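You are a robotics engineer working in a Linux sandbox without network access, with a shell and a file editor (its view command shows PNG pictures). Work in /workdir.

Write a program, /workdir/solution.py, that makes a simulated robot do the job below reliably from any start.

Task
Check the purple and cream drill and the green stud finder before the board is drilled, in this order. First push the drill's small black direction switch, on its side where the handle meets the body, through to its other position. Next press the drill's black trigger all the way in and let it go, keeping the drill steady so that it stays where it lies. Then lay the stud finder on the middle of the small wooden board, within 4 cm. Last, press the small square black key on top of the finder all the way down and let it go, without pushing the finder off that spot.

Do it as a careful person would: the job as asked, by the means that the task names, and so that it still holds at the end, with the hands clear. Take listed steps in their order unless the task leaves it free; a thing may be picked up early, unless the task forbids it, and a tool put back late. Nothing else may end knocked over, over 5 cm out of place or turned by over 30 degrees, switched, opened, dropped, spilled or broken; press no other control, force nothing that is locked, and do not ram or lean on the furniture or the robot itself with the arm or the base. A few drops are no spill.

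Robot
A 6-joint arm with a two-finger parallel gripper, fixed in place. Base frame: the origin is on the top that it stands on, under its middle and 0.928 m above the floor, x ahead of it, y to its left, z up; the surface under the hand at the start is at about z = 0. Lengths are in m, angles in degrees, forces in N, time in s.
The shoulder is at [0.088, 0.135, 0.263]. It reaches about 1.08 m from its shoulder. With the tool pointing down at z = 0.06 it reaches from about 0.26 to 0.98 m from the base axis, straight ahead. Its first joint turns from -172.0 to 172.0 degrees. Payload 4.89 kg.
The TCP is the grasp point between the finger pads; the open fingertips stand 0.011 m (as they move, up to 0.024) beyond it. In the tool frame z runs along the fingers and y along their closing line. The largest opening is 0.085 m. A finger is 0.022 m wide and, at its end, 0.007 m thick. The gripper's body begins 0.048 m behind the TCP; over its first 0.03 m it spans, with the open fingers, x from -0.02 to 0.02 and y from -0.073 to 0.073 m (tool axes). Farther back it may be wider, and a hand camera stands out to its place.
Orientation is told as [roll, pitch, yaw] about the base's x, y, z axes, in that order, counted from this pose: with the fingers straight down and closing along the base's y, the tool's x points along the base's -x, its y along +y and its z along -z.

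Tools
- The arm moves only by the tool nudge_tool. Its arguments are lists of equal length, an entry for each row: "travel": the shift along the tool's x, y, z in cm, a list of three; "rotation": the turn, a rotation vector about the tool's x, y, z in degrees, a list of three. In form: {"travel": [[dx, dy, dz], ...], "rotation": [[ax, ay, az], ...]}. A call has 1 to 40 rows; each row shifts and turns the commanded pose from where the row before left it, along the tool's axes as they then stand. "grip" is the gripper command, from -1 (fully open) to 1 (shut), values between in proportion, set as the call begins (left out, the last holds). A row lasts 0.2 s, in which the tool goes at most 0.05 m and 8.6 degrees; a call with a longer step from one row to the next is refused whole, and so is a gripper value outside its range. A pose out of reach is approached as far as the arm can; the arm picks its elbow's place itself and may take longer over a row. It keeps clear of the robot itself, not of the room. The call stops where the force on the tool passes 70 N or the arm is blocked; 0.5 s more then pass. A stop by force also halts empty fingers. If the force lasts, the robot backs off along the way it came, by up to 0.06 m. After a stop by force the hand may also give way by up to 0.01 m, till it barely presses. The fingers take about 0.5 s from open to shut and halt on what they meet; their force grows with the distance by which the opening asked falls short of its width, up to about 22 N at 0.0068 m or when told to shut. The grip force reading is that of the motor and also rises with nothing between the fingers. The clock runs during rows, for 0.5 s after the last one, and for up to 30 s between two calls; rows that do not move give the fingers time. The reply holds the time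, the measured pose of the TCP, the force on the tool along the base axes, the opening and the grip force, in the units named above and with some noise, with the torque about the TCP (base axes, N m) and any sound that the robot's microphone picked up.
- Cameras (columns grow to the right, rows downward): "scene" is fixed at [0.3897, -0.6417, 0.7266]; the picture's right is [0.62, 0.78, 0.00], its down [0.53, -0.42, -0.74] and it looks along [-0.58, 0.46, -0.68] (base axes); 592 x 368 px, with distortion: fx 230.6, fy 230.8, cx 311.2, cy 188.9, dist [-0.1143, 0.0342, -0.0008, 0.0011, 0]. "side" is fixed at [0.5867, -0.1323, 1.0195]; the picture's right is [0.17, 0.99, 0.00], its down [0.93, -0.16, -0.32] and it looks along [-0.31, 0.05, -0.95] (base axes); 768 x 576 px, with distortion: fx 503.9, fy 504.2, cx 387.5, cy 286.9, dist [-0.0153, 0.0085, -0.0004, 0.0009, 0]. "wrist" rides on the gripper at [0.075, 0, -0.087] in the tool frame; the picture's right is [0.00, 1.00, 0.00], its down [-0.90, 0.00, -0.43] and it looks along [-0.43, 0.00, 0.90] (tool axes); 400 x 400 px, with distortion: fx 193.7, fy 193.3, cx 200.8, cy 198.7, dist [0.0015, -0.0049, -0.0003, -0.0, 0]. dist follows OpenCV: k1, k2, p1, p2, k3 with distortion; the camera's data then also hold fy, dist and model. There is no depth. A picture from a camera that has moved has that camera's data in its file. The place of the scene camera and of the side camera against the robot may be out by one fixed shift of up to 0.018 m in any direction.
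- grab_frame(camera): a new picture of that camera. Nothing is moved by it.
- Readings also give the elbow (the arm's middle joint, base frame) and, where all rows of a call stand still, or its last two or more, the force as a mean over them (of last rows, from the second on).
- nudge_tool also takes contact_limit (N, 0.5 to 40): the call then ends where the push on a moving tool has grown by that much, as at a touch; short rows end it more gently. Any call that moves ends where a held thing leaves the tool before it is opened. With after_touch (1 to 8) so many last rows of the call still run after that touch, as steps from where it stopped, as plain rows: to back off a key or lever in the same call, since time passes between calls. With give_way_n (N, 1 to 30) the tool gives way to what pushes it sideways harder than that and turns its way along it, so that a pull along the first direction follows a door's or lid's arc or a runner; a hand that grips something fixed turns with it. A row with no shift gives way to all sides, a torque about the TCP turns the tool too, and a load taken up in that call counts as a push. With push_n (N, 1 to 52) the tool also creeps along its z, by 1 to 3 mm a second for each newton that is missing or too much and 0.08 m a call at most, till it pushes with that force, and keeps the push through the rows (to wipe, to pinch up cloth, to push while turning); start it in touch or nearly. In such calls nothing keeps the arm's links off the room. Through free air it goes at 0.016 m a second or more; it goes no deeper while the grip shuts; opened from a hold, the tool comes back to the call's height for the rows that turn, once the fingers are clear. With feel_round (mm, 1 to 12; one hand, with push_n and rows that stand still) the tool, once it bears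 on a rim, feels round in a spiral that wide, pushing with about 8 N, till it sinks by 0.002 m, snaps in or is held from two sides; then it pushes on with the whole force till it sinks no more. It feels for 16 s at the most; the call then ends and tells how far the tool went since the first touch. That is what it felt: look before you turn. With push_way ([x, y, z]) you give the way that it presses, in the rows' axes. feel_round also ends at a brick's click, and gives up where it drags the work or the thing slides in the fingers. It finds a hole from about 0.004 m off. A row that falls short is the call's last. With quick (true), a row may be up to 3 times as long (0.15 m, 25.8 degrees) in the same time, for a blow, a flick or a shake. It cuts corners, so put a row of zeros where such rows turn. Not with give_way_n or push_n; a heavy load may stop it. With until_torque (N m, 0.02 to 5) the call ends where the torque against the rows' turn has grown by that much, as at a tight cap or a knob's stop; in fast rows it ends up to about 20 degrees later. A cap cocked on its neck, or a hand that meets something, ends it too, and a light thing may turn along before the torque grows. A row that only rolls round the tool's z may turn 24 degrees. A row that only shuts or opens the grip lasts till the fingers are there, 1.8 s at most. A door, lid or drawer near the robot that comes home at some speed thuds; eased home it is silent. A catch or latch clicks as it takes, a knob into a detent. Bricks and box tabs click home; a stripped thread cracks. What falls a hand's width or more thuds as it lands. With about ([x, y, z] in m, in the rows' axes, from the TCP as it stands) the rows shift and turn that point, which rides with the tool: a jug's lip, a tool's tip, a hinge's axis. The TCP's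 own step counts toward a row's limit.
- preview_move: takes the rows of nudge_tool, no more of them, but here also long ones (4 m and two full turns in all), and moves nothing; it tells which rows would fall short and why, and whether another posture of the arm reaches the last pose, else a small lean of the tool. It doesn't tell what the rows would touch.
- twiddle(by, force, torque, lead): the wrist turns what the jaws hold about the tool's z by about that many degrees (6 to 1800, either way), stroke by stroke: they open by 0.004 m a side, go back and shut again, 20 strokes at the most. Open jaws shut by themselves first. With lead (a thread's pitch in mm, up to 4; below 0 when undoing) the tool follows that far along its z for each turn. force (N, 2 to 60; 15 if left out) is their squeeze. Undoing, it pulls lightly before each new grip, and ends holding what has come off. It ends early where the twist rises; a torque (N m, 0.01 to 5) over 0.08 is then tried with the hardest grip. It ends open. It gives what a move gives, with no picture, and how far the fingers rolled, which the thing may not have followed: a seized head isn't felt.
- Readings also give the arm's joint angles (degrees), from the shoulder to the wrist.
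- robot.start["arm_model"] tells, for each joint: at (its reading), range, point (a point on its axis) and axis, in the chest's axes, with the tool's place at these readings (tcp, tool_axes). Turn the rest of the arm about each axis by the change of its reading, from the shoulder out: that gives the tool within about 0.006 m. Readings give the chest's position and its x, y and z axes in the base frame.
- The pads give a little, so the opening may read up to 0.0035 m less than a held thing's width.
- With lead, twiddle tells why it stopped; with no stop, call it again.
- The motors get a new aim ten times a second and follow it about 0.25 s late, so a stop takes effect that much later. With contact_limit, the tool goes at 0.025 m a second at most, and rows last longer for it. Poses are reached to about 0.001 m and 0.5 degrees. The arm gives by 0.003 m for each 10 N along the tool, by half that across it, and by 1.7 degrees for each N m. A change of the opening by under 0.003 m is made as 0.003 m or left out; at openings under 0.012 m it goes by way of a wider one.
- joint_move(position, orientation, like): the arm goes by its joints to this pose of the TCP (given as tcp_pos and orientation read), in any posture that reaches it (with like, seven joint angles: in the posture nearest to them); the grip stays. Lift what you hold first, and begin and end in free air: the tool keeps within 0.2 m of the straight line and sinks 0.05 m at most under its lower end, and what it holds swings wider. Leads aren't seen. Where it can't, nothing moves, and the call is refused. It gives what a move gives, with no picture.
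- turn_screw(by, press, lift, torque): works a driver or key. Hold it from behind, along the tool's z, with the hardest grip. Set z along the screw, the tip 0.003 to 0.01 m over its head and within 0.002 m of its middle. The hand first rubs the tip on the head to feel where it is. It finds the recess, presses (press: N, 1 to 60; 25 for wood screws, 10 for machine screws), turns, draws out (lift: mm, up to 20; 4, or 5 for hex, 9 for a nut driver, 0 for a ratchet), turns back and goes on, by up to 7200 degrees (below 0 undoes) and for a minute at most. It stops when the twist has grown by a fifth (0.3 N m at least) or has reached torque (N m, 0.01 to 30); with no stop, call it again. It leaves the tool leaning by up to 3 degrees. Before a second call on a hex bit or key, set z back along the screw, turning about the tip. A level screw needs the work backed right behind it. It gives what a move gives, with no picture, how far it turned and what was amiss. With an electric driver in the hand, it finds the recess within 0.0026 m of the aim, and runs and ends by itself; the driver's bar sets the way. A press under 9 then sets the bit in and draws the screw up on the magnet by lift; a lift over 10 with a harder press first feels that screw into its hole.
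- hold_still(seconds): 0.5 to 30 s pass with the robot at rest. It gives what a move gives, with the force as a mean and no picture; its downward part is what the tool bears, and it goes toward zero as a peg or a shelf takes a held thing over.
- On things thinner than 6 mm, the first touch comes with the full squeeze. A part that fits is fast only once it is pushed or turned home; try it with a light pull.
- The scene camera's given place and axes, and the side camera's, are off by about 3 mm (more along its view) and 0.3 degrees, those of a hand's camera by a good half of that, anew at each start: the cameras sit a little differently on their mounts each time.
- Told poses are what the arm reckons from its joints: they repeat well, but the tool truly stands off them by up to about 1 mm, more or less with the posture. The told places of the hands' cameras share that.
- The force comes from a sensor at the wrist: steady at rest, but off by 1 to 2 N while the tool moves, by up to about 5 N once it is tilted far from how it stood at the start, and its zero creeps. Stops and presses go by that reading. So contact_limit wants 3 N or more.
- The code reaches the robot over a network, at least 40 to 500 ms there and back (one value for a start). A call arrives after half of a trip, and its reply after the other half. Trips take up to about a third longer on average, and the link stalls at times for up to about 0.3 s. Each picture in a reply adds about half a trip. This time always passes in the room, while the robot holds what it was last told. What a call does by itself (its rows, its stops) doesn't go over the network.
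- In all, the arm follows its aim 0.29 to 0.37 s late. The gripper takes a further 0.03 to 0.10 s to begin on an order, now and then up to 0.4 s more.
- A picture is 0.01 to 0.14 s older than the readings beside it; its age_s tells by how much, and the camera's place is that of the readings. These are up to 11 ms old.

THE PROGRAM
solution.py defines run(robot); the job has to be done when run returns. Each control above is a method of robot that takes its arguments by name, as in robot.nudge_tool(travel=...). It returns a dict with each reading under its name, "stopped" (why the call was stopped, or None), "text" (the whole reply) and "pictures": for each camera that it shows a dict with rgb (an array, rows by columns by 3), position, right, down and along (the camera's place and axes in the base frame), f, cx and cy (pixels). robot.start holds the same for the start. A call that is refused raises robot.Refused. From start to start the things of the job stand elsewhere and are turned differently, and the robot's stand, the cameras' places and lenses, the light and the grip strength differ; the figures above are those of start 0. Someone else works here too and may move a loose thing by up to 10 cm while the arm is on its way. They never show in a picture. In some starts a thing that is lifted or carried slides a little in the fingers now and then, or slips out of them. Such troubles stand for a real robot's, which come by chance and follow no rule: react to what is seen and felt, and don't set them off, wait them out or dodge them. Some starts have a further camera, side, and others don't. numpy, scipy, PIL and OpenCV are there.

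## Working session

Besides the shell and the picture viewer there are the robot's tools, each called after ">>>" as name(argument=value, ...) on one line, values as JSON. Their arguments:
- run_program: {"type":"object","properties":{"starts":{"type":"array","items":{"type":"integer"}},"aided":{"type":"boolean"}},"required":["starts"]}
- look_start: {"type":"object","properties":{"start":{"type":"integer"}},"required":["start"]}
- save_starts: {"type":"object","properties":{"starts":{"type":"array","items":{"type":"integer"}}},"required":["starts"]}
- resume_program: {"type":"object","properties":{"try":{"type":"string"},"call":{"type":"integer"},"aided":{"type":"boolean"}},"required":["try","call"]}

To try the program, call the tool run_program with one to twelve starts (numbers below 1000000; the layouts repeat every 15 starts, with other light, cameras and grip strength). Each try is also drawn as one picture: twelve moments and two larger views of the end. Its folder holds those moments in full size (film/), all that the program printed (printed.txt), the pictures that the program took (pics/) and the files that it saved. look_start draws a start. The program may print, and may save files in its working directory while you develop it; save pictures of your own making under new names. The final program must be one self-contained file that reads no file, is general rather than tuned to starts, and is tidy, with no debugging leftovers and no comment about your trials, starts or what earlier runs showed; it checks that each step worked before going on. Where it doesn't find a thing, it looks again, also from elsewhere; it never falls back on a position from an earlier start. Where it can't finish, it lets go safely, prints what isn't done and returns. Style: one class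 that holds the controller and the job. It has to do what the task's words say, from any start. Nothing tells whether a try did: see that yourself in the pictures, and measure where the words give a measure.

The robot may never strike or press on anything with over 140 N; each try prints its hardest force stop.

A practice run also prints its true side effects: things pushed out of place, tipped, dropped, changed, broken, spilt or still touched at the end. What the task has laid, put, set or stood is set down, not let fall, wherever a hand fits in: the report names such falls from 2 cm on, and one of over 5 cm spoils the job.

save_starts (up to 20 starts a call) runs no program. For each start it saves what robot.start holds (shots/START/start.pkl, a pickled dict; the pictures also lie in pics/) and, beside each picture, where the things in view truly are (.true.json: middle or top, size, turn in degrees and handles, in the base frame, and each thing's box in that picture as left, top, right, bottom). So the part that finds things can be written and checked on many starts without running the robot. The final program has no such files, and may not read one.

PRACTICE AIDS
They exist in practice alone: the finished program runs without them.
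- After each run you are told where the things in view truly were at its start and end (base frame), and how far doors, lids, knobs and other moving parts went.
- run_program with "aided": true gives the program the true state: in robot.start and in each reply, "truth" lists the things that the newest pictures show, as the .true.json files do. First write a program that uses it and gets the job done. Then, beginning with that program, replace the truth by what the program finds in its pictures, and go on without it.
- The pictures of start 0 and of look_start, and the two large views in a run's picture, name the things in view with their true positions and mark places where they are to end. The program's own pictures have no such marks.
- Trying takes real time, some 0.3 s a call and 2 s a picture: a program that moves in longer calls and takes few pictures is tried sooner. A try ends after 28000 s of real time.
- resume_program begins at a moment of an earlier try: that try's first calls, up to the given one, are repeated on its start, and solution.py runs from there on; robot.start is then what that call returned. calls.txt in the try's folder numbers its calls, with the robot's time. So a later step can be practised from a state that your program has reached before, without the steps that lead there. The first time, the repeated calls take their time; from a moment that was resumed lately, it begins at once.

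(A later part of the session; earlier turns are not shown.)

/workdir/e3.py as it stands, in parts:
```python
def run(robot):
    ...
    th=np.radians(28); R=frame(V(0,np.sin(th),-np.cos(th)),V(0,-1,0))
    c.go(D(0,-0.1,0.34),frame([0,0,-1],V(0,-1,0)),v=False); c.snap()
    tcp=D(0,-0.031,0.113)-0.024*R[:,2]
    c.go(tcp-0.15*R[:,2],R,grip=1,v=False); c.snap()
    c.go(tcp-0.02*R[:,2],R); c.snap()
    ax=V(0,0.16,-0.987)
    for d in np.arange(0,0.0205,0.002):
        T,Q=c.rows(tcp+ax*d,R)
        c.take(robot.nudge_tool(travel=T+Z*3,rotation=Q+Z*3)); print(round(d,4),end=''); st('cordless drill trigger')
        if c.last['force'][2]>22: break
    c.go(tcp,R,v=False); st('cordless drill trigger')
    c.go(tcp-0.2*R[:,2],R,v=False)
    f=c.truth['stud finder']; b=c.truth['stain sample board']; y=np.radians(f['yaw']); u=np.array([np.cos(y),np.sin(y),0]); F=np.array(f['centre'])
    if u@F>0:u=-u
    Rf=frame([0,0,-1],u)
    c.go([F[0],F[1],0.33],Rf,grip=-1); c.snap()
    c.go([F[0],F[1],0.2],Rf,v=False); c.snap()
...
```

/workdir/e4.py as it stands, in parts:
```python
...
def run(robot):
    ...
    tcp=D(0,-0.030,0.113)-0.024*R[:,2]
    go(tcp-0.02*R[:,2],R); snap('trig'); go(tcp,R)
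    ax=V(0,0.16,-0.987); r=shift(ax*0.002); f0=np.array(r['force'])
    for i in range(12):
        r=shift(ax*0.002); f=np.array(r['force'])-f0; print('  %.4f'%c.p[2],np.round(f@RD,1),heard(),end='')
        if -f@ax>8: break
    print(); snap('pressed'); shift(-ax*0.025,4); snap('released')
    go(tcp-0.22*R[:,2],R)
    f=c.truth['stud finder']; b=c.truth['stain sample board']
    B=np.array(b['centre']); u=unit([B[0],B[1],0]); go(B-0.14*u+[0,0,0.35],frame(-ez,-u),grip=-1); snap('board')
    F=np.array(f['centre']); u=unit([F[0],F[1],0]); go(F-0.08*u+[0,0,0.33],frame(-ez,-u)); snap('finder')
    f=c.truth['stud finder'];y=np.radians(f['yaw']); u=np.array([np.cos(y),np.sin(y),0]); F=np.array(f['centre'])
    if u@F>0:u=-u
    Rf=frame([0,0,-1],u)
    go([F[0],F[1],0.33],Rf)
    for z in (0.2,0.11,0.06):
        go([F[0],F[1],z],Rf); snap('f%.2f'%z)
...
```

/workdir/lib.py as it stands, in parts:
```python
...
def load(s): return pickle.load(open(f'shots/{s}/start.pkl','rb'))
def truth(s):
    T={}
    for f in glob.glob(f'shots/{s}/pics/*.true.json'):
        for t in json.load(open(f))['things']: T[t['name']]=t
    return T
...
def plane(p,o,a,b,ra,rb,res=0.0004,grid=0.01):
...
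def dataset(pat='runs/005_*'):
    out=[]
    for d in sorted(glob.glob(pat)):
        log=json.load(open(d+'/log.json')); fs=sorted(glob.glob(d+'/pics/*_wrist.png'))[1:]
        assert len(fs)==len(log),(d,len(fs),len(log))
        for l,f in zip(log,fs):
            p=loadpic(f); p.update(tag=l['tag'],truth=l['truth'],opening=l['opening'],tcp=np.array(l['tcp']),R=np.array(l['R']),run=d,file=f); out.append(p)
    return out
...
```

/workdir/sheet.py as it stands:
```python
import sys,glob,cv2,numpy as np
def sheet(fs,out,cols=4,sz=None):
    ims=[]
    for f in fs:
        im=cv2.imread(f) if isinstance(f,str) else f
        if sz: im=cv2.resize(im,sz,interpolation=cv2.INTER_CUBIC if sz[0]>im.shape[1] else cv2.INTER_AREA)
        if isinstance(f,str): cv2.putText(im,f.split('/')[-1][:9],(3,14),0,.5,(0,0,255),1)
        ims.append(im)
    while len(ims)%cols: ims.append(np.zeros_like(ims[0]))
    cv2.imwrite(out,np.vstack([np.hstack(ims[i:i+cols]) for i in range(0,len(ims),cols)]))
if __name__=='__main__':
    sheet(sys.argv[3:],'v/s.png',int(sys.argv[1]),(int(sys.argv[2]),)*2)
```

View /workdir/v/s.png

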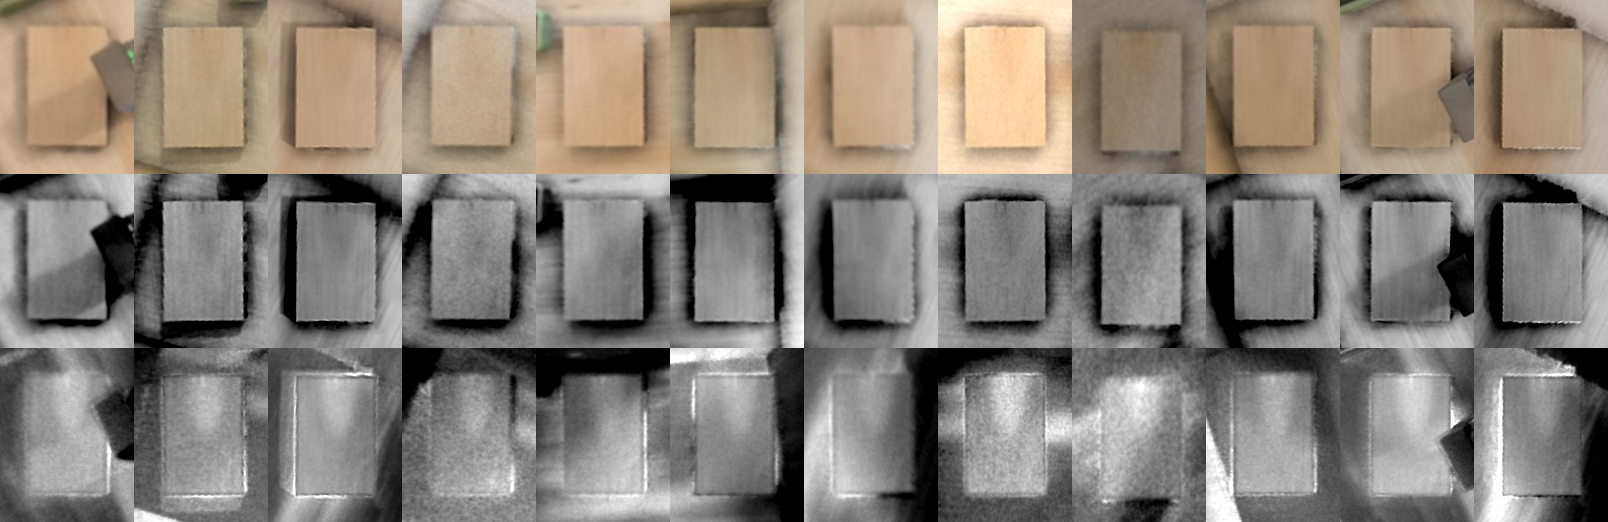

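```bash
cd /workdir; mkdir -p src; cat > src/a_head.py <<'E'
"""Check a cordless drill and a stud finder with one arm and its wrist camera.

Poses are 4 x 4 matrices in the base frame, lengths are in metres. Things are
found by their colour or outline, and placed exactly by fitting the edges of a
simple model of each to the pictures.
"""
import itertools
from collections import namedtuple

import cv2
import numpy as np
from scipy.spatial import ConvexHull
from scipy.spatial.transform import Rotation

UP = np.array([0.0, 0.0, 1.0])


def unit(vector):
    return np.asarray(vector, float) / np.linalg.norm(vector)


def heading(angle):
    return np.array([np.cos(angle), np.sin(angle), 0.0])


def pose(origin, turn=(0.0, 0.0, 0.0)):
    """The pose with this origin, turned by a rotation vector."""
    result = np.eye(4)
    result[:3, :3] = Rotation.from_rotvec(turn).as_matrix()
    result[:3, 3] = origin
    return result


def frame(origin, z_axis, x_hint):
    """The pose with this origin and z axis whose x axis is nearest to the hint."""
    z_axis = unit(z_axis)
    x_axis = unit(x_hint - z_axis * np.dot(x_hint, z_axis))
    result = np.eye(4)
    result[:3] = np.column_stack([x_axis, np.cross(z_axis, x_axis), z_axis, origin])
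    return result


def apply(placed, points):
    return np.asarray(points, float) @ placed[:3, :3].T + placed[:3, 3]


def shifted(placed, offset):
    result = placed.copy()
    result[:3, 3] += offset
    return result


def at_height(placed, height):
    return shifted(placed, (height - placed[2, 3]) * UP)


def yaw_of(placed):
    return np.arctan2(placed[1, 0], placed[0, 0])


def gap(one, other):
    """Distance, and angle in degrees, between two poses."""
    turn = Rotation.from_matrix(one[:3, :3].T @ other[:3, :3]).magnitude()
    return np.linalg.norm(one[:3, 3] - other[:3, 3]), np.degrees(turn)


def box(xs, ys, zs):
    return np.array(list(itertools.product(xs, ys, zs)), float)


def prism(xs, profile):
    return np.array([(x, y, z) for x in xs for y, z in profile])


# A convex part whose outline shows in one channel of a picture. It is higher (sign 1)
# or lower (sign -1) there than its surroundings. With sides, only the stretches of
# the outline that face one of these directions count.
Part = namedtuple("Part", "corners channel sign sides", defaults=[None])
# The parts of a thing, and how freely a fit may shift and turn it along its own axes.
Model = namedtuple("Model", "parts give")
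EDGE_STEP = {"light": 0.035, "dark": 0.2, "green": 0.035, "purple": 0.06}

# The drill rests on its back, bit up. Its origin is on the counter under the switch,
# x runs along the switch and y from the battery to the body.
DRILL = Model(
    [Part(prism((-0.0075, 0.0075), [(-0.0125, 0.1095), (-0.039, 0.1055), (-0.036, 0.085), (-0.009, 0.09)]), "dark", 1),
     Part(box((-0.0148, 0.0037), (-0.1322, -0.1285), (0.108,)), "green", 1)]
    + [Part(prism((side * 0.028, side * 0.037), [(0.012, 0.085), (0.034, 0.089), (0.045, 0.02), (0.023, 0.016)]),
            "purple", 1, [(side, 0, 0)]) for side in (1, -1)],
    (0.03, 0.03, 0.0007, 0.002, 0.002, 0.2))
CHARGE_LAMPS = DRILL.parts[1].corners.mean(axis=0)

# The finder's origin is in the middle of its underside; x points to the display.
FINDER_SIZE = np.array([0.15, 0.065, 0.028])
FINDER_RIM = [(-0.075, 0.015), (-0.072, 0.023), (-0.064, 0.0265), (0.062, 0.0315), (0.071, 0.028), (0.075, 0.019)]
FINDER = Model(
    [Part(np.array([(x, side * y, z) for x, y in FINDER_RIM for side in (1, -1) for z in (0.005, 0.022)]), "green", 1),
     Part(box((0.025, 0.0675), (-0.0215, 0.0215), (0.028,)), "dark", 1),
     Part(box((-0.008, 0.0145), (-0.009, 0.009), (0.028, 0.031)), "dark", 1)],
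    (0.03, 0.03, 0.004, 0.04, 0.04, 0.3))
KEY_TOP = np.array([0.003, 0.0, 0.032])

# The board's origin is in the middle of its underside; x runs along its length.
BOARD_SIZE = np.array([0.18, 0.12, 0.018])
BOARD = Model([Part(box((-0.09, 0.09), (-0.06, 0.06), (0.018,)), "light", 1)], (0.03, 0.03, 0.0005, 0.002, 0.002, 0.3))

# The open fingers and the palm, in the tool's axes.
HAND = Model(
    [Part(box((-0.011, 0.011), (side * 0.0426, side * 0.0496), (-0.023, 0.0105)), "dark", 1, [(0, -side, 0), (0, 0, 1)])
     for side in (1, -1)]
    + [Part(box((0.0115,), (side * 0.008, side * 0.015), (-0.05, -0.046)), "dark", 1, [(0, 0, 1)]) for side in (1, -1)],
    (0.003, 0.003, 0.003, 0.0003, 0.0003, 0.0003))
E
cat > src/b_vision.py <<'E'

    # ------------------------------------------------------------------ pictures

    def make_view(self, picture, on_wrist, held=None):
        """A picture as colour channels, with its camera and the pixels that the hand leaves free."""
        camera = np.eye(4)
        camera[:3] = np.column_stack([picture[key] for key in ("right", "down", "along", "position")])
        rgb = cv2.GaussianBlur(picture["rgb"].astype(np.float32), (0, 0), 0.6)
        red, green, blue = np.moveaxis(np.log(rgb + 15), -1, 0)
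        light = np.log(rgb.mean(axis=-1) + 15)
        view = {
            "camera": camera, "free": np.ones(light.shape, np.uint8),
            "lens": np.array([[picture["f"], 0, picture["cx"]], [0, picture.get("fy", picture["f"]), picture["cy"]], [0, 0, 1]]),
            "dist": np.array(picture.get("dist", np.zeros(5)), float),
            "light": light, "dark": -light, "red": red,
            "green": np.minimum(green - 0.7 * red - 0.3 * blue, green - blue),
            "purple": np.minimum(0.5 * (red + blue) - green, red - green + 0.05),
        }
        if on_wrist:
            view["tool"] = camera @ np.linalg.inv(self.mount)
            view["camera"] = shifted(camera, view["tool"][:3, :3] @ self.mount_error)
            blocks = self.hand_blocks()
            if held is not None:
                blocks.append(apply(held, FINDER.parts[0].corners * (1.06, 1.12, 1.2)))
            for block in blocks:
                pixels = self.project(view, apply(view["tool"], block))
                pixels = np.clip(pixels[np.isfinite(pixels[:, 0])], -4000, 4000).astype(np.int32)
                cv2.fillConvexPoly(view["free"], cv2.convexHull(pixels), 0)
            view["free"] = cv2.erode(view["free"], np.ones((7, 7), np.uint8))
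        return view

    def hand_blocks(self):
        """Convex blocks, in the tool's axes, that cover the hand as the wrist camera sees it."""
        half, tip = self.opening / 2, self.finger_tip(self.opening)
        blocks = [box((-0.02, 0.02), (-0.03, 0.03), (-0.09, -0.052))]
        for side in (1, -1):
            pad = box((-0.011, 0.011), (side * half, side * (half + 0.008)), (tip - 0.036, tip))
            joint = box((-0.016, 0.016), (side * half, side * (half + 0.028)), (tip - 0.045, tip - 0.034))
            root = box((-0.02, 0.02), (side * 0.008, side * 0.075), (-0.075,))
            blocks += [np.vstack([pad, joint * (0.7, 0.9, 1)]), np.vstack([joint, root])]
        return blocks

    @staticmethod
    def project(view, points):
        """Pixels of points in the base frame; NaN for those far outside the camera's field."""
        local = (np.asarray(points, float) - view["camera"][:3, 3]) @ view["camera"][:3, :3]
        depth = np.where(local[..., 2] > 0.33 * np.linalg.norm(local, axis=-1), local[..., 2], np.nan)
        x, y = local[..., 0] / depth, local[..., 1] / depth
        k1, k2, p1, p2, k3 = view["dist"]
        r2 = x * x + y * y
        radial = 1 + r2 * (k1 + r2 * (k2 + r2 * k3))
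        bent = np.stack([x * radial + 2 * p1 * x * y + p2 * (r2 + 2 * x * x),
                         y * radial + 2 * p2 * x * y + p1 * (r2 + 2 * y * y)], axis=-1)
        return bent * np.diag(view["lens"])[:2] + view["lens"][:2, 2]

    @staticmethod
    def to_level(view, pixels, height):
        """Where the rays through these pixels meet a level plane; NaN where they don't."""
        rays = cv2.undistortPoints(np.asarray(pixels, float).reshape(-1, 1, 2), view["lens"], view["dist"])[:, 0]
        rays = np.column_stack([rays, np.ones(len(rays))]) @ view["camera"][:3, :3].T
        fall = np.where(rays[:, 2:] < -0.05, rays[:, 2:], np.nan)
        return view["camera"][:3, 3] + rays * (height - view["camera"][2, 3]) / fall

    @staticmethod
    def sample(image, pixels):
        """The image's values at a 2-D array of pixels; 0 outside of it."""
        pixels = np.nan_to_num(pixels, nan=-9.0).astype(np.float32)
        return cv2.remap(image, pixels[..., 0], pixels[..., 1], cv2.INTER_LINEAR)

    def blobs(self, view, channel, margin, height):
        """The patches, largest first, where a channel stands out, each as points on a level plane."""
        free = view["free"] > 0
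        mask = (view[channel] > np.median(view[channel][free]) + margin) & free & (view["light"] > np.log(45))
        mask = cv2.morphologyEx(mask.astype(np.uint8), cv2.MORPH_CLOSE, np.ones((3, 3), np.uint8))
        _, labels, stats, _ = cv2.connectedComponentsWithStats(mask)
        for label in 1 + np.argsort(-stats[1:, cv2.CC_STAT_AREA])[:6]:
            points = self.to_level(view, np.argwhere(labels == label)[:, ::-1], height)
            if len(points) >= 8 and np.all(np.linalg.norm(points, axis=1) < 1.2):
                yield points

    # ------------------------------------------------------------------ fitting models to pictures

    def outline(self, view, part, placed):
        """Points on a part's outline, in the thing's axes, and the outward normals in the picture."""
        pixels = self.project(view, apply(placed, part.corners))
        points, normals = [np.empty((0, 3))], [np.empty((0, 2))]
        if np.isfinite(pixels).all():
            ring = cv2.convexHull(pixels.astype(np.float32), returnPoints=False).ravel()
            for i, j in zip(ring, np.roll(ring, -1)):
                along = pixels[j] - pixels[i]
                count = int(min(np.linalg.norm(along) / 3 + 0.6, 16))
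                if count == 0:
                    continue
                normal = unit([along[1], -along[0]])
                normal *= np.sign(normal @ (pixels[i] - pixels.mean(axis=0)))
                if part.sides:
                    middle = (part.corners[i] + part.corners[j]) / 2
                    ends = self.project(view, apply(placed, middle + 0.001 * np.array([(0, 0, 0)] + part.sides)))
                    if not any(unit(end - ends[0]) @ normal > 0.7 for end in ends[1:]):
                        continue
                share = (np.arange(count)[:, None] + 1) / (count + 1)
                points.append(part.corners[i] + share * (part.corners[j] - part.corners[i]))
                normals.append(np.tile(normal, (count, 1)))
        return np.vstack(points), np.vstack(normals)

    def match_edges(self, view, part, placed, reach):
        """Outline points in free view, their normals, and how many pixels out the edge lies (NaN: none)."""
        points, normals = self.outline(view, part, placed)
        if len(points) == 0:
            return points, normals, np.empty(0)
        spots = apply(placed, points)
        distance = np.linalg.norm(spots - view["camera"][:3, 3], axis=1).mean()
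        span = np.ceil(np.clip(reach * view["lens"][0, 0] / distance, 2.5, 30))
        steps = np.arange(-span - 1.5, span + 1.6, 0.5)
        lines = self.project(view, spots)[:, None] + steps[:, None] * normals[:, None]
        free = self.sample(view["free"], lines) > 0
        profile = part.sign * self.sample(view[part.channel], lines)
        drop = (profile[:, :-6] + profile[:, 1:-5] - profile[:, 5:-1] - profile[:, 6:]) / 2
        drop = np.where(free[:, :-6] & free[:, 6:], drop, 0.0)
        steps = steps[3:-3]
        peak = np.zeros(drop.shape, bool)
        peak[:, 1:-1] = (drop[:, 1:-1] >= drop[:, :-2]) & (drop[:, 1:-1] > drop[:, 2:])
        peak &= drop > EDGE_STEP[part.channel]
        merit = np.where(peak, np.sqrt(np.abs(drop)) * np.exp(-0.5 * (steps / span) ** 2), 0.0)
        best = np.clip(merit.argmax(axis=1), 1, len(steps) - 2)
        before, here, after = (drop[np.arange(len(best)), best + k] for k in (-1, 0, 1))
        offsets = steps[best] + 0.25 * (after - before) / np.maximum(2 * here - before - after, 1e-6)
        offsets[~peak.any(axis=1)] = np.nan
        middle = free.shape[1] // 2
        seen = free[:, middle - 5] & free[:, middle + 5]
        return points[seen], normals[seen], offsets[seen]

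    def fit(self, model, guess, views, reach):
        """Fit a model from a guess that is within reach. Gives the pose and the share of edges found."""
        change, give = np.zeros(6), np.array(model.give)
        for narrowing in (1.0, 1.0, 0.6, 0.4, 0.2, 0.1, 0.1):
            placed = guess @ pose(change[:3], change[3:])
            nudged = [placed @ pose(step[:3], step[3:]) for step in np.vstack([np.zeros(6), 1e-5 * np.eye(6)])]
            slopes, offsets = [], []
            for view, part in itertools.product(views, model.parts):
                points, normals, found = self.match_edges(view, part, placed, reach * narrowing)
                pixels = self.project(view, np.array([apply(each, points) for each in nudged]))
                slopes.append(np.einsum("knc,nc->nk", pixels[1:] - pixels[0], normals) / 1e-5)
                offsets.append(found)
            slopes, offsets = np.vstack(slopes), np.concatenate(offsets)
            slopes, offsets = slopes[np.isfinite(offsets)], offsets[np.isfinite(offsets)]
            if len(offsets) < 8:
                return guess, 0.0
            step = np.zeros(6)
            for _ in range(5):
                misses = offsets - slopes @ step
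                weighted = slopes.T * 0.3 / (1 + (misses / max(0.6, 1.3 * np.median(np.abs(misses)))) ** 2)
                step = np.linalg.solve(weighted @ slopes + np.diag(give ** -2), weighted @ offsets - change / give ** 2)
            change += step
        placed = guess @ pose(change[:3], change[3:])
        return placed, self.agreement(model, placed, views)

    def agreement(self, model, placed, views):
        """The share of a model's edges that the pictures show where they should be, part by part."""
        shares, count = [], 0
        for part in model.parts:
            offsets = np.concatenate([self.match_edges(view, part, placed, 0.004)[2] for view in views])
            nearness = max(view["lens"][0, 0] / np.linalg.norm(apply(placed, part.corners.mean(axis=0)) - view["camera"][:3, 3])
                           for view in views)
            if len(offsets) >= 4:
                shares.append(np.mean(np.abs(offsets) < 1.0 + 0.0008 * nearness))
                count += len(offsets)
        if count < 16 or 2 * len(shares) <= len(model.parts):
            return 0.0
        return 0.7 * np.mean(shares) + 0.3 * np.min(shares)

    def calibrate_camera(self, views):
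        """Learn how far the wrist camera sits off its told place from where it shows the open fingers."""
        in_tool = [dict(view, camera=self.mount, free=np.ones_like(view["free"])) for view in views]
        placed, share = self.fit(HAND, np.eye(4), in_tool, 0.005)
        if share > 0.4:
            self.mount_error = -placed[:3, 3]

    # ------------------------------------------------------------------ finding things

    def drill_guesses(self, view):
        """Poses that join a purple patch, the body, to a green spot, the battery's lamps."""
        lamps = view["green"] - cv2.morphologyEx(view["green"], cv2.MORPH_OPEN, np.ones((15, 15), np.uint8))
        lamps = cv2.GaussianBlur(lamps * view["free"] * (view["light"] > np.log(70)), (0, 0), 1.5)
        pixels = np.argwhere((lamps == cv2.dilate(lamps, np.ones((9, 9), np.uint8))) & (lamps > 0.05))
        if len(pixels) == 0:
            return
        spots = self.to_level(view, pixels[np.argsort(-lamps[tuple(pixels.T)]), ::-1], CHARGE_LAMPS[2])
        for patch in itertools.islice(self.blobs(view, "purple", 0.13, 0.055), 3):
            ways = (patch.mean(axis=0) - spots)[:, :2]
            for index in np.flatnonzero(np.abs(np.linalg.norm(ways, axis=1) - 0.165) < 0.05)[:2]:
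                for skew in np.radians([0, -6, 6, -12, 12]):
                    turn = (np.arctan2(ways[index, 1], ways[index, 0]) - np.pi / 2 + skew) * UP
                    yield pose(spots[index], turn) @ pose(-CHARGE_LAMPS)

    def finder_guesses(self, view):
        """Poses that cover a green patch of about the finder's size, on the counter or on the board."""
        for level in (0.0, BOARD_SIZE[2]):
            for patch in self.blobs(view, "green", 0.11, level + 0.022):
                (x, y), (length, width), angle = cv2.minAreaRect(patch[:, :2].astype(np.float32) * 1000)
                if length < width:
                    length, width, angle = width, length, angle + 90
                if 70 < length < 220 and 35 < width < 110:
                    spare = max(0.0, FINDER_SIZE[0] - length / 1000) / 2
                    for flip, slide in itertools.product((0, 180), (-spare, spare) if spare > 0.008 else (0,)):
                        yield pose((x / 1000, y / 1000, level), np.radians(angle + flip) * UP) @ pose((slide, 0, 0))

    def board_guesses(self, view):
        """Poses at which a board-sized rectangle is lighter than its rim all round."""
        cell, rim = 0.003, 2
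        height = view["camera"][2, 3] - BOARD_SIZE[2]
        middle = view["camera"][:3, 3] + view["camera"][:3, 2] * height
        marks = np.arange(-1, 1, cell / min(0.5, 0.15 + height)) * min(0.5, 0.15 + height)
        half_length, half_width = np.rint(BOARD_SIZE[:2] / 2 / cell).astype(int)
        found = []
        for yaw in np.radians(np.arange(0, 180, 4)):
            if yaw < np.pi / 2:
                pass
            sheet = pose((middle[0], middle[1], BOARD_SIZE[2]), yaw * UP)
            grid = np.stack(np.broadcast_arrays(marks[None], marks[:, None], 0.0), axis=-1)
            pixels = self.project(view, apply(sheet, grid))
            light = self.sample(view["light"], pixels)
            free = cv2.erode(self.sample(view["free"], pixels), np.ones((2 * rim + 1,) * 2, np.uint8)).astype(np.float32)
            sides = []
            for axis, offset, run in ((1, half_length, (1, 2 * half_width - 3)), (0, half_width, (2 * half_length - 3, 1))):
                rise = np.tanh((np.roll(light, -rim + 1, axis) - np.roll(light, rim - 1, axis)) / 0.05)
                rise = cv2.blur(rise * free, run)
                sides += [np.roll(rise, offset, axis), -np.roll(rise, -offset, axis)]
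            murk = cv2.blur(free * np.abs(light - cv2.blur(light, (9, 9))), (2 * half_length - 10, 2 * half_width - 10))
            score = np.mean(sides, axis=0) + 0.3 * np.min(sides, axis=0) - 3 * murk
            row, column = np.unravel_index(score.argmax(), score.shape)
            found.append((score[row, column], at_height(sheet @ pose(grid[row, column]), 0.0)))
        found.sort(key=lambda each: -each[0])
        return [placed for score, placed in found[:4] if score > 0.25]

    def find(self, model, view, last=None):
        """A thing's best-fitting pose in a picture and its agreement, trying where it last was first."""
        best = self.fit(model, last, [view], 0.008) if last is not None else (None, 0.0)
        if best[1] < 0.75:
            guesses = self.drill_guesses if model is DRILL else self.finder_guesses if model is FINDER else self.board_guesses
            for guess in guesses(view):
                best = max(best, self.fit(model, guess, [view], 0.012), key=lambda each: each[1])
        return best
E
cat > vis.py <<'E'
import numpy as np, lib
src=open('src/a_head.py').read()+'''
class Job:
    @staticmethod
    def finger_tip(opening):
        return 0.0533 * np.sqrt(1 - (opening / 0.114 - 0.086) ** 2) - 0.0291
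'''+open('src/b_vision.py').read()
exec(src)
def mk(s):
    d=lib.load(s); j=Job(); p=d['pictures']['wrist']
    tool=np.eye(4); tool[:3,:3]=Rotation.from_euler('xyz',d['orientation'],degrees=True).as_matrix()@np.diag([-1,1,-1]); tool[:3,3]=d['tcp_pos']
    cam=np.eye(4); cam[:3]=np.column_stack([p[k] for k in ("right","down","along","position")])
    j.mount=np.linalg.inv(tool)@cam; j.mount_error=np.zeros(3); j.opening=0.0853
    return j,d
def draw(j,view,rgb,items,k=2):
    im=rgb[:,:,::-1].copy(); im[view['free']==0]//=2; im[view['free']==0]+=np.array([60,0,0],np.uint8)
    im=cv2.resize(im,None,fx=k,fy=k,interpolation=cv2.INTER_CUBIC)
    for model,T in items:
        if T is None: continue
        for part in model.parts:
            P,N,o=j.match_edges(view,part,T,0.004)
            for u,e in zip(j.project(view,apply(T,P)),o):
                cv2.circle(im,(int(round((u[0]+.5)*k-.5)),int(round((u[1]+.5)*k-.5))),1,(0,255,0) if abs(e)<1.2 else (0,0,255),-1)
    return im
def tpose(t,z=0): return pose((t['centre'][0],t['centre'][1],z),np.radians(t['yaw'])*UP)
TD=pose((0.284,-0.231,0),np.radians(137)*UP)
def err(T,G,sym=False):
    if T is None: return 'none'
    E=np.linalg.inv(G)@T; r=np.degrees(Rotation.from_matrix(E[:3,:3]).as_rotvec())
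    if sym: r[2]=(r[2]+90)%180-90
    return '%5.1f %5.1f %5.1f|%5.1f'%(*(E[:3,3]*1000),r[2])
E
cat > t1.py <<'E'
from vis import *
from sheet import sheet
S=lib.dataset(); ims=[]
for s in range(20):
    j,d=mk(s); v=j.make_view(d['pictures']['wrist'],True)
    it=[dict(v,camera=j.mount,free=np.ones_like(v['free']))]
    T,q=j.fit(HAND,np.eye(4),it,0.005); out='%2d %s q %.2f'%(s,err(T,np.eye(4)),q)
    if s in(3,6): ims.append(draw(j,it[0],d['pictures']['wrist']['rgb'],[(HAND,T)])[400:])
    ps=[p for p in S if p['run'].endswith('start%d'%s) and p['opening']>0.084]
    if ps:
        out+='  more: '+' ; '.join(err(j.fit(HAND,np.eye(4),[dict(j.make_view(p,True),camera=j.mount,free=np.ones_like(v['free']))],0.005)[0],np.eye(4))[:17] for p in ps[:5])
    print(out)
j,d=mk(2)
for t in('look','in0.00','trig','f0.06'):
    p=[p for p in S if p['run'].endswith('start2') and p['tag']==t][0]; j.opening=p['opening']; ims.append(draw(j,j.make_view(p,True),p['rgb'],[])[400:])
sheet(ims,'v/s.png',2)
E
python3 t1.py
```

```text
 0  -2.8  -0.3  -0.7| -0.0 q 0.80  more:  -3.3  -0.1  -0.4 ;  -4.0   0.4  -0.1 ;  -2.7  -0.3  -0.8 ;  -3.1  -0.3  -0.6 ;  -2.7  -0.3  -0.8
 1   1.0   1.2  -4.5|  0.0 q 0.77  more:   0.9   1.2  -4.4 ;   0.8   1.4  -4.4 ;   1.1   1.2  -4.5 ;   1.0   1.2  -4.5 ;   1.3   1.2  -4.6
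 2  -0.3  -0.2   1.2|  0.0 q 0.30  more:  -0.7  -0.2  -2.2 ;  -0.7  -0.1  -2.2 ;  -0.3  -0.2   1.3 ;  -0.5  -0.3  -2.3 ;  -0.2  -0.3   1.0
 3  -0.4   1.0   0.5|  0.0 q 0.77
 4   1.4  -0.7  -1.9|  0.0 q 0.80  more:  -0.9   0.5  -0.4 ;  -0.9   0.6  -0.5 ;   1.5  -0.7  -2.0 ;   1.1  -0.7  -1.7 ;   1.6  -0.7  -2.0
 5  -0.8  -0.7   0.1| -0.0 q 0.29  more:  -1.0  -0.7   0.4 ;  -0.7  -0.7   0.2 ;  -0.7  -0.7   0.1 ;  -1.2  -0.8  -3.3 ;  -0.6  -0.7  -0.2
 6   1.5   3.2  -3.2| -0.0 q 0.78  more:   1.3   3.3  -3.1 ;  -0.4   4.3  -2.1 ;   1.5   3.2  -3.2 ;   1.3   3.2  -3.1 ;   1.4   3.2  -3.2
 7  -0.3  -0.8  -2.7| -0.0 q 0.78
 8  -1.2  -0.8  -2.0| -0.0 q 0.30
 9   0.8   1.2  -3.6|  0.0 q 0.77
10   2.6   1.4  -4.6|  0.0 q 0.75
11  -1.3  -1.5  -2.2| -0.0 q 0.30
12   2.3  -0.8  -3.5|  0.0 q 0.64
13   0.7   1.4  -4.4|  0.0 q 0.77
14   0.1  -1.0  -0.9| -0.0 q 0.29
15   3.2  -0.5  -2.0|  0.0 q 0.76
16   1.8   0.9  -2.9| -0.0 q 0.79
17   1.3  -0.1  -2.3|  0.0 q 0.77
18   2.8   0.2  -2.1| -0.0 q 0.29
19   0.4   0.8  -2.5|  0.0 q 0.29
```

View /workdir/v/s.png

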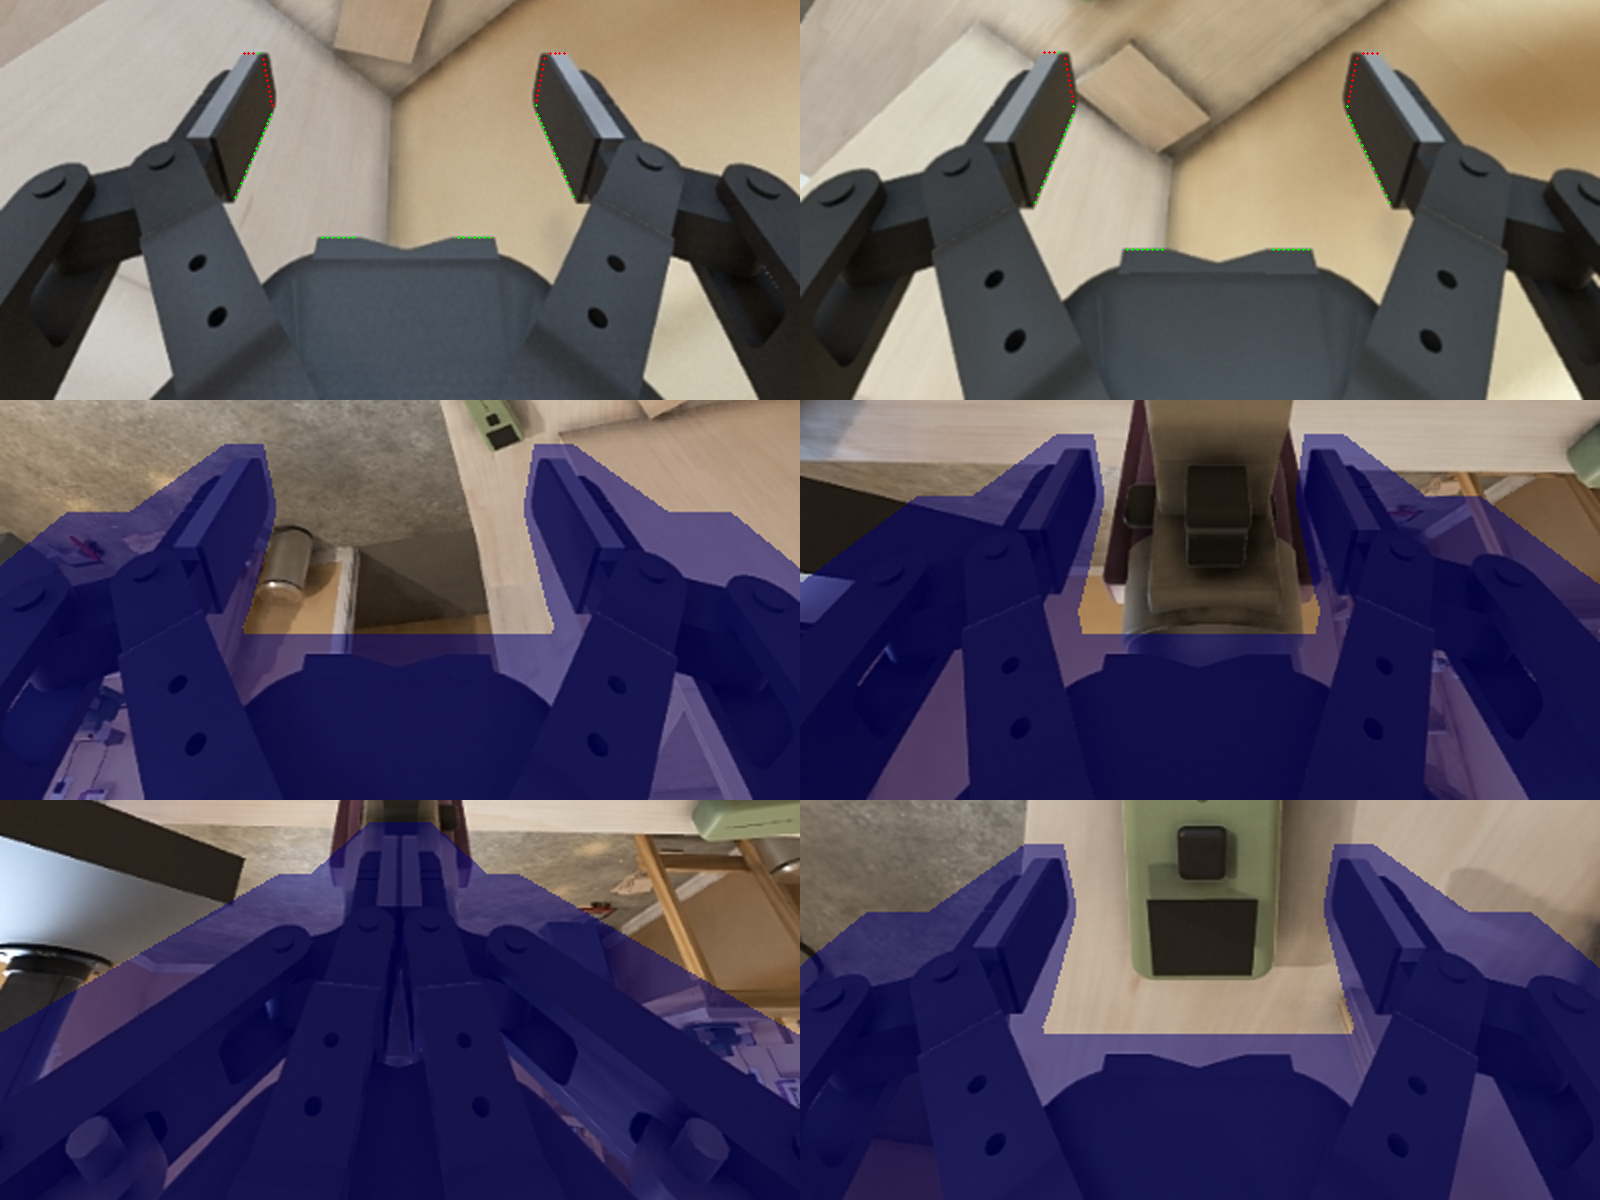

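>>> save_starts(starts=[20,21,22,23,24,25,26,27,28,29,30,31,32,33,34,35,36,37,38,39])

```text
shots/20: start.pkl, pics/000_scene.true.json, pics/000_wrist.true.json, pics/000_side.true.json
shots/21: start.pkl, pics/000_scene.true.json, pics/000_wrist.true.json, pics/000_side.true.json
shots/22: start.pkl, pics/000_scene.true.json, pics/000_wrist.true.json, pics/000_side.true.json
shots/23: start.pkl, pics/000_scene.true.json, pics/000_wrist.true.json, pics/000_side.true.json
shots/24: start.pkl, pics/000_scene.true.json, pics/000_wrist.true.json, pics/000_side.true.json
shots/25: start.pkl, pics/000_scene.true.json, pics/000_wrist.true.json, pics/000_side.true.json
shots/26: start.pkl, pics/000_scene.true.json, pics/000_wrist.true.json, pics/000_side.true.json
shots/27: start.pkl, pics/000_scene.true.json, pics/000_wrist.true.json, pics/000_side.true.json
shots/28: start.pkl, pics/000_scene.true.json, pics/000_wrist.true.json, pics/000_side.true.json
shots/29: start.pkl, pics/000_scene.true.json, pics/000_wrist.true.json, pics/000_side.true.json
shots/30: start.pkl, pics/000_scene.true.json, pics/000_wrist.true.json, pics/000_side.true.json
shots/31: start.pkl, pics/000_scene.true.json, pics/000_wrist.true.json, pics/000_side.true.json
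shots/32: start.pkl, pics/000_scene.true.json, pics/000_wrist.true.json, pics/000_side.true.json
shots/33: start.pkl, pics/000_scene.true.json, pics/000_wrist.true.json, pics/000_side.true.json
shots/34: start.pkl, pics/000_scene.true.json, pics/000_wrist.true.json, pics/000_side.true.json
shots/35: start.pkl, pics/000_scene.true.json, pics/000_wrist.true.json, pics/000_side.true.json
shots/36: start.pkl, pics/000_scene.true.json, pics/000_wrist.true.json, pics/000_side.true.json
shots/37: start.pkl, pics/000_scene.true.json, pics/000_wrist.true.json, pics/000_side.true.json
shots/38: start.pkl, pics/000_scene.true.json, pics/000_wrist.true.json, pics/000_side.true.json
shots/39: start.pkl, pics/000_scene.true.json, pics/000_wrist.true.json, pics/000_side.true.json
```

>>> save_starts(starts=[40,41,42,43,44,45,46,47,48,49,50,51,52,53,54,55,56,57,58,59])

```text
shots/40: start.pkl, pics/000_scene.true.json, pics/000_wrist.true.json, pics/000_side.true.json
shots/41: start.pkl, pics/000_scene.true.json, pics/000_wrist.true.json, pics/000_side.true.json
shots/42: start.pkl, pics/000_scene.true.json, pics/000_wrist.true.json, pics/000_side.true.json
shots/43: start.pkl, pics/000_scene.true.json, pics/000_wrist.true.json, pics/000_side.true.json
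shots/44: start.pkl, pics/000_scene.true.json, pics/000_wrist.true.json, pics/000_side.true.json
shots/45: start.pkl, pics/000_scene.true.json, pics/000_wrist.true.json, pics/000_side.true.json
shots/46: start.pkl, pics/000_scene.true.json, pics/000_wrist.true.json, pics/000_side.true.json
shots/47: start.pkl, pics/000_scene.true.json, pics/000_wrist.true.json, pics/000_side.true.json
shots/48: start.pkl, pics/000_scene.true.json, pics/000_wrist.true.json, pics/000_side.true.json
shots/49: start.pkl, pics/000_scene.true.json, pics/000_wrist.true.json, pics/000_side.true.json
shots/50: start.pkl, pics/000_scene.true.json, pics/000_wrist.true.json, pics/000_side.true.json
shots/51: start.pkl, pics/000_scene.true.json, pics/000_wrist.true.json, pics/000_side.true.json
shots/52: start.pkl, pics/000_scene.true.json, pics/000_wrist.true.json, pics/000_side.true.json
shots/53: start.pkl, pics/000_scene.true.json, pics/000_wrist.true.json, pics/000_side.true.json
shots/54: start.pkl, pics/000_scene.true.json, pics/000_wrist.true.json, pics/000_side.true.json
shots/55: start.pkl, pics/000_scene.true.json, pics/000_wrist.true.json, pics/000_side.true.json
shots/56: start.pkl, pics/000_scene.true.json, pics/000_wrist.true.json, pics/000_side.true.json
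shots/57: start.pkl, pics/000_scene.true.json, pics/000_wrist.true.json, pics/000_side.true.json
shots/58: start.pkl, pics/000_scene.true.json, pics/000_wrist.true.json, pics/000_side.true.json
shots/59: start.pkl, pics/000_scene.true.json, pics/000_wrist.true.json, pics/000_side.true.json
```

```bash
cd /workdir; cat > t2.py <<'E'
from vis import *
acc=[]
for s in range(60):
    j,d=mk(s); p=d['pictures']['wrist']; g=p['rgb'].astype(np.float32).mean(2)
    acc.append(g/np.median(g[250:300,160:240]))
    if s%10==0: print(s,list(d['pictures']),p['f'],p['cx'],p['cy'],p['rgb'].shape,np.round(j.mount[:3,3],4),lib.truth(s).get('cordless drill trigger',{}).get('centre'))
M=np.median(acc,0).astype(np.float32)
j,d=mk(3); v=j.make_view(d['pictures']['wrist'],True); v['camera']=j.mount
def edge(prof): 
    g=np.abs(np.diff(prof)); i=g.argmax(); lo,hi=max(0,i-3),i+4; return (g[lo:hi]*(np.arange(len(g))[lo:hi]+.5)).sum()/g[lo:hi].sum()
def back(u,y):
    r=np.append(cv2.undistortPoints(np.array([[u]],float),v['lens'],v['dist'])[0,0],1)@j.mount[:3,:3].T; return j.mount[:3,3]+r*(y-j.mount[1,3])/r[1]
for side in(-1,1):
    def ecol(r):
        c0=110 if side<0 else 255
        return c0+edge(M[r,c0:c0+38]) if r>262 else (c0+15+edge(M[r,c0+15:c0+40]) if side<0 else c0+edge(M[r,c0:c0+20]))
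    r1=np.arange(231,246); r2=np.arange(260,292)
    l1=np.polyfit(r1,[ecol(r) for r in r1],1); l2=np.polyfit(r2,[ecol(r) for r in r2],1)
    top=215+edge(M[215:235,(130 if side<0 else 272)]); rb=(l2[1]-l1[1])/(l1[0]-l2[0])
    A=(np.polyval(l1,top),top);B=(np.polyval(l1,rb),rb);C=(np.polyval(l2,295),295)
    print(side,np.round([A,B,C],1).tolist(),[np.round(back(u,side*0.0426)*1000,1) for u in(A,B,C)])
print('palm',305+edge(M[305:335,165]),305+edge(M[305:335,236]),145+edge(M[324,145:170]),232+edge(M[324,232:257]))
print(j.project(v,[[0.0115,0.015,-0.046],[0.0115,0.015,-0.0445]]))
for s in range(60):
    t=lib.truth(s); b=t.get('stain sample board'); f=t.get('stud finder')
    if s>=15:
        t0=lib.truth(s%15)
        if np.abs(np.array(b['centre'])-t0['stain sample board']['centre']).max()>0.003 or np.abs(np.array(f['centre'])-t0['stud finder']['centre']).max()>0.003: print('differs',s)
print([s for s in range(60) if 'side' not in lib.load(s)['pictures']])
E
python3 t2.py
```

```text
0 ['scene', 'wrist', 'side'] 193.7 200.8 198.7 (400, 400, 3) [ 0.0743  0.0005 -0.0872] [0.301, -0.213, 0.1]
10 ['scene', 'wrist', 'side'] 193.7 200.8 198.7 (400, 400, 3) [ 0.0755 -0.0002 -0.0872] [0.301, -0.213, 0.1]
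20 ['scene', 'wrist', 'side'] 193.7 200.8 198.7 (400, 400, 3) [ 0.0748  0.0006 -0.0871] [0.301, -0.213, 0.1]
30 ['scene', 'wrist', 'side'] 193.7 200.8 198.7 (400, 400, 3) [ 0.076   0.0002 -0.0873] [0.301, -0.213, 0.1]
40 ['scene', 'wrist', 'side'] 193.7 200.8 198.7 (400, 400, 3) [ 0.0757 -0.0004 -0.0874] [0.301, -0.213, 0.1]
50 ['scene', 'wrist', 'side'] 193.7 200.8 198.7 (400, 400, 3) [ 0.0756 -0.0004 -0.0874] [0.301, -0.213, 0.1]
-1 [[130.4, 229.0], [135.1, 252.2], [116.0, 295.0]] [array([  8. , -42.6,  12. ]), array([-10.6, -42.6,  12.5]), array([-10.7, -42.6, -19.4])]
1 [[270.5, 228.3], [265.8, 252.4], [284.9, 295.0]] [array([ 9.2, 42.6, 10.7]), array([-9.7, 42.6, 11.2]), array([ -9.8,  42.6, -20.3])]
palm 326.400541198541 326.06242471007386 156.900238879406 240.2124337830884
[[244.48449159 318.70777961]
 [243.5853309  314.37824625]]
[]
```

```bash
cd /workdir; cat > t3.py <<'E'
from vis import *
import vis
S=lib.dataset()
for run in sorted({p['run'] for p in S})[:3]:
    ms=[]
    for p in S:
        if p['run']==run:
            T=np.eye(4);T[:3,:3]=p['R'];T[:3,3]=p['tcp']; cam=np.eye(4); cam[:3]=np.column_stack([p[k] for k in ("right","down","along","position")]); m=np.linalg.inv(T)@cam
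            ms.append(np.r_[m[:3,3]*1000,np.degrees(Rotation.from_matrix(m[:3,:3]).as_rotvec())])
    print(run,np.mean(ms,0).round(2),np.std(ms,0).round(2),mk(int(run.split('start')[1]))[0].mount[:3,3].round(4))
V=[]
for s in range(60):
    j,d=mk(s); v=j.make_view(d['pictures']['wrist'],True); V.append((j,dict(v,camera=j.mount,free=np.ones_like(v['free']))))
def hand(a):
    x0,x1,z,px,pz=a/1000
    return Model([Part(box((x0,x1),(side*0.0426,side*0.048),(-0.022,z)),"dark",1,[(0,-side,0),(0,0,1)]) for side in (1,-1)]+[Part(box((px,),(side*0.009,side*0.014),(pz-0.003,pz)),"dark",1,[(0,0,1)]) for side in(1,-1)],HAND.give)
for a in ([-10.1,8.7,11.6,11.5,-47.],[-10.1,8.7,11.6,11.5,-48.],[-10.1,8.7,11.6,9,-46.],[-10.1,8.7,11.6,7.5,-44.5]):
    H=hand(np.array(a)); R=[j.fit(H,np.eye(4),[v],0.005) for j,v in V]; t=np.array([r[0][:3,3] for r in R])*1000; q=np.array([r[1] for r in R])
    res=[np.nanmedian(np.concatenate([j.match_edges(v,P,r[0],0.004)[2] for (j,v),r in zip(V,R)])) for P in H.parts]
    print(a,t.mean(0).round(2),t.std(0).round(2),np.sort(q)[[0,1,2,5,10,30]].round(2),np.round(res,2))
E
python3 t3.py
```

```text
runs/005_start0 [ 75.25   0.28 -87.59 -19.96 -20.01  88.42] [0.73 0.28 0.27 0.05 0.03 0.02] [ 0.0743  0.0005 -0.0872]
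runs/005_start1 [ 74.58   0.31 -87.29 -20.   -20.03  88.38] [0.32 0.63 0.23 0.14 0.09 0.11] [ 0.0748 -0.0008 -0.0875]
runs/005_start2 [ 75.38  -0.62 -87.3  -19.98 -19.95  88.37] [0.48 0.51 0.25 0.08 0.05 0.03] [ 0.0758  0.0004 -0.0871]
[-10.1, 8.7, 11.6, 11.5, -47.0] [-0.01 -0.16 -1.97] [1.38 1.24 1.65] [0.34 0.34 0.71 0.96 0.98 0.98] [-0.    0.   -0.15 -0.14]
[-10.1, 8.7, 11.6, 11.5, -48.0] [ 0.08 -0.17 -1.1 ] [1.37 1.24 1.64] [0.34 0.71 0.74 0.96 0.98 0.98] [ 0.02  0.02 -0.05 -0.05]
[-10.1, 8.7, 11.6, 9, -46.0] [ 0.02 -0.17 -1.53] [1.37 1.24 1.7 ] [0.34 0.74 0.8  0.96 0.98 0.98] [ 0.01  0.02 -0.12 -0.12]
[-10.1, 8.7, 11.6, 7.5, -44.5] [ 0.   -0.16 -1.89] [1.37 1.23 1.52] [0.34 0.34 0.34 0.34 0.8  0.98] [-0.   -0.   -0.18 -0.16]
```

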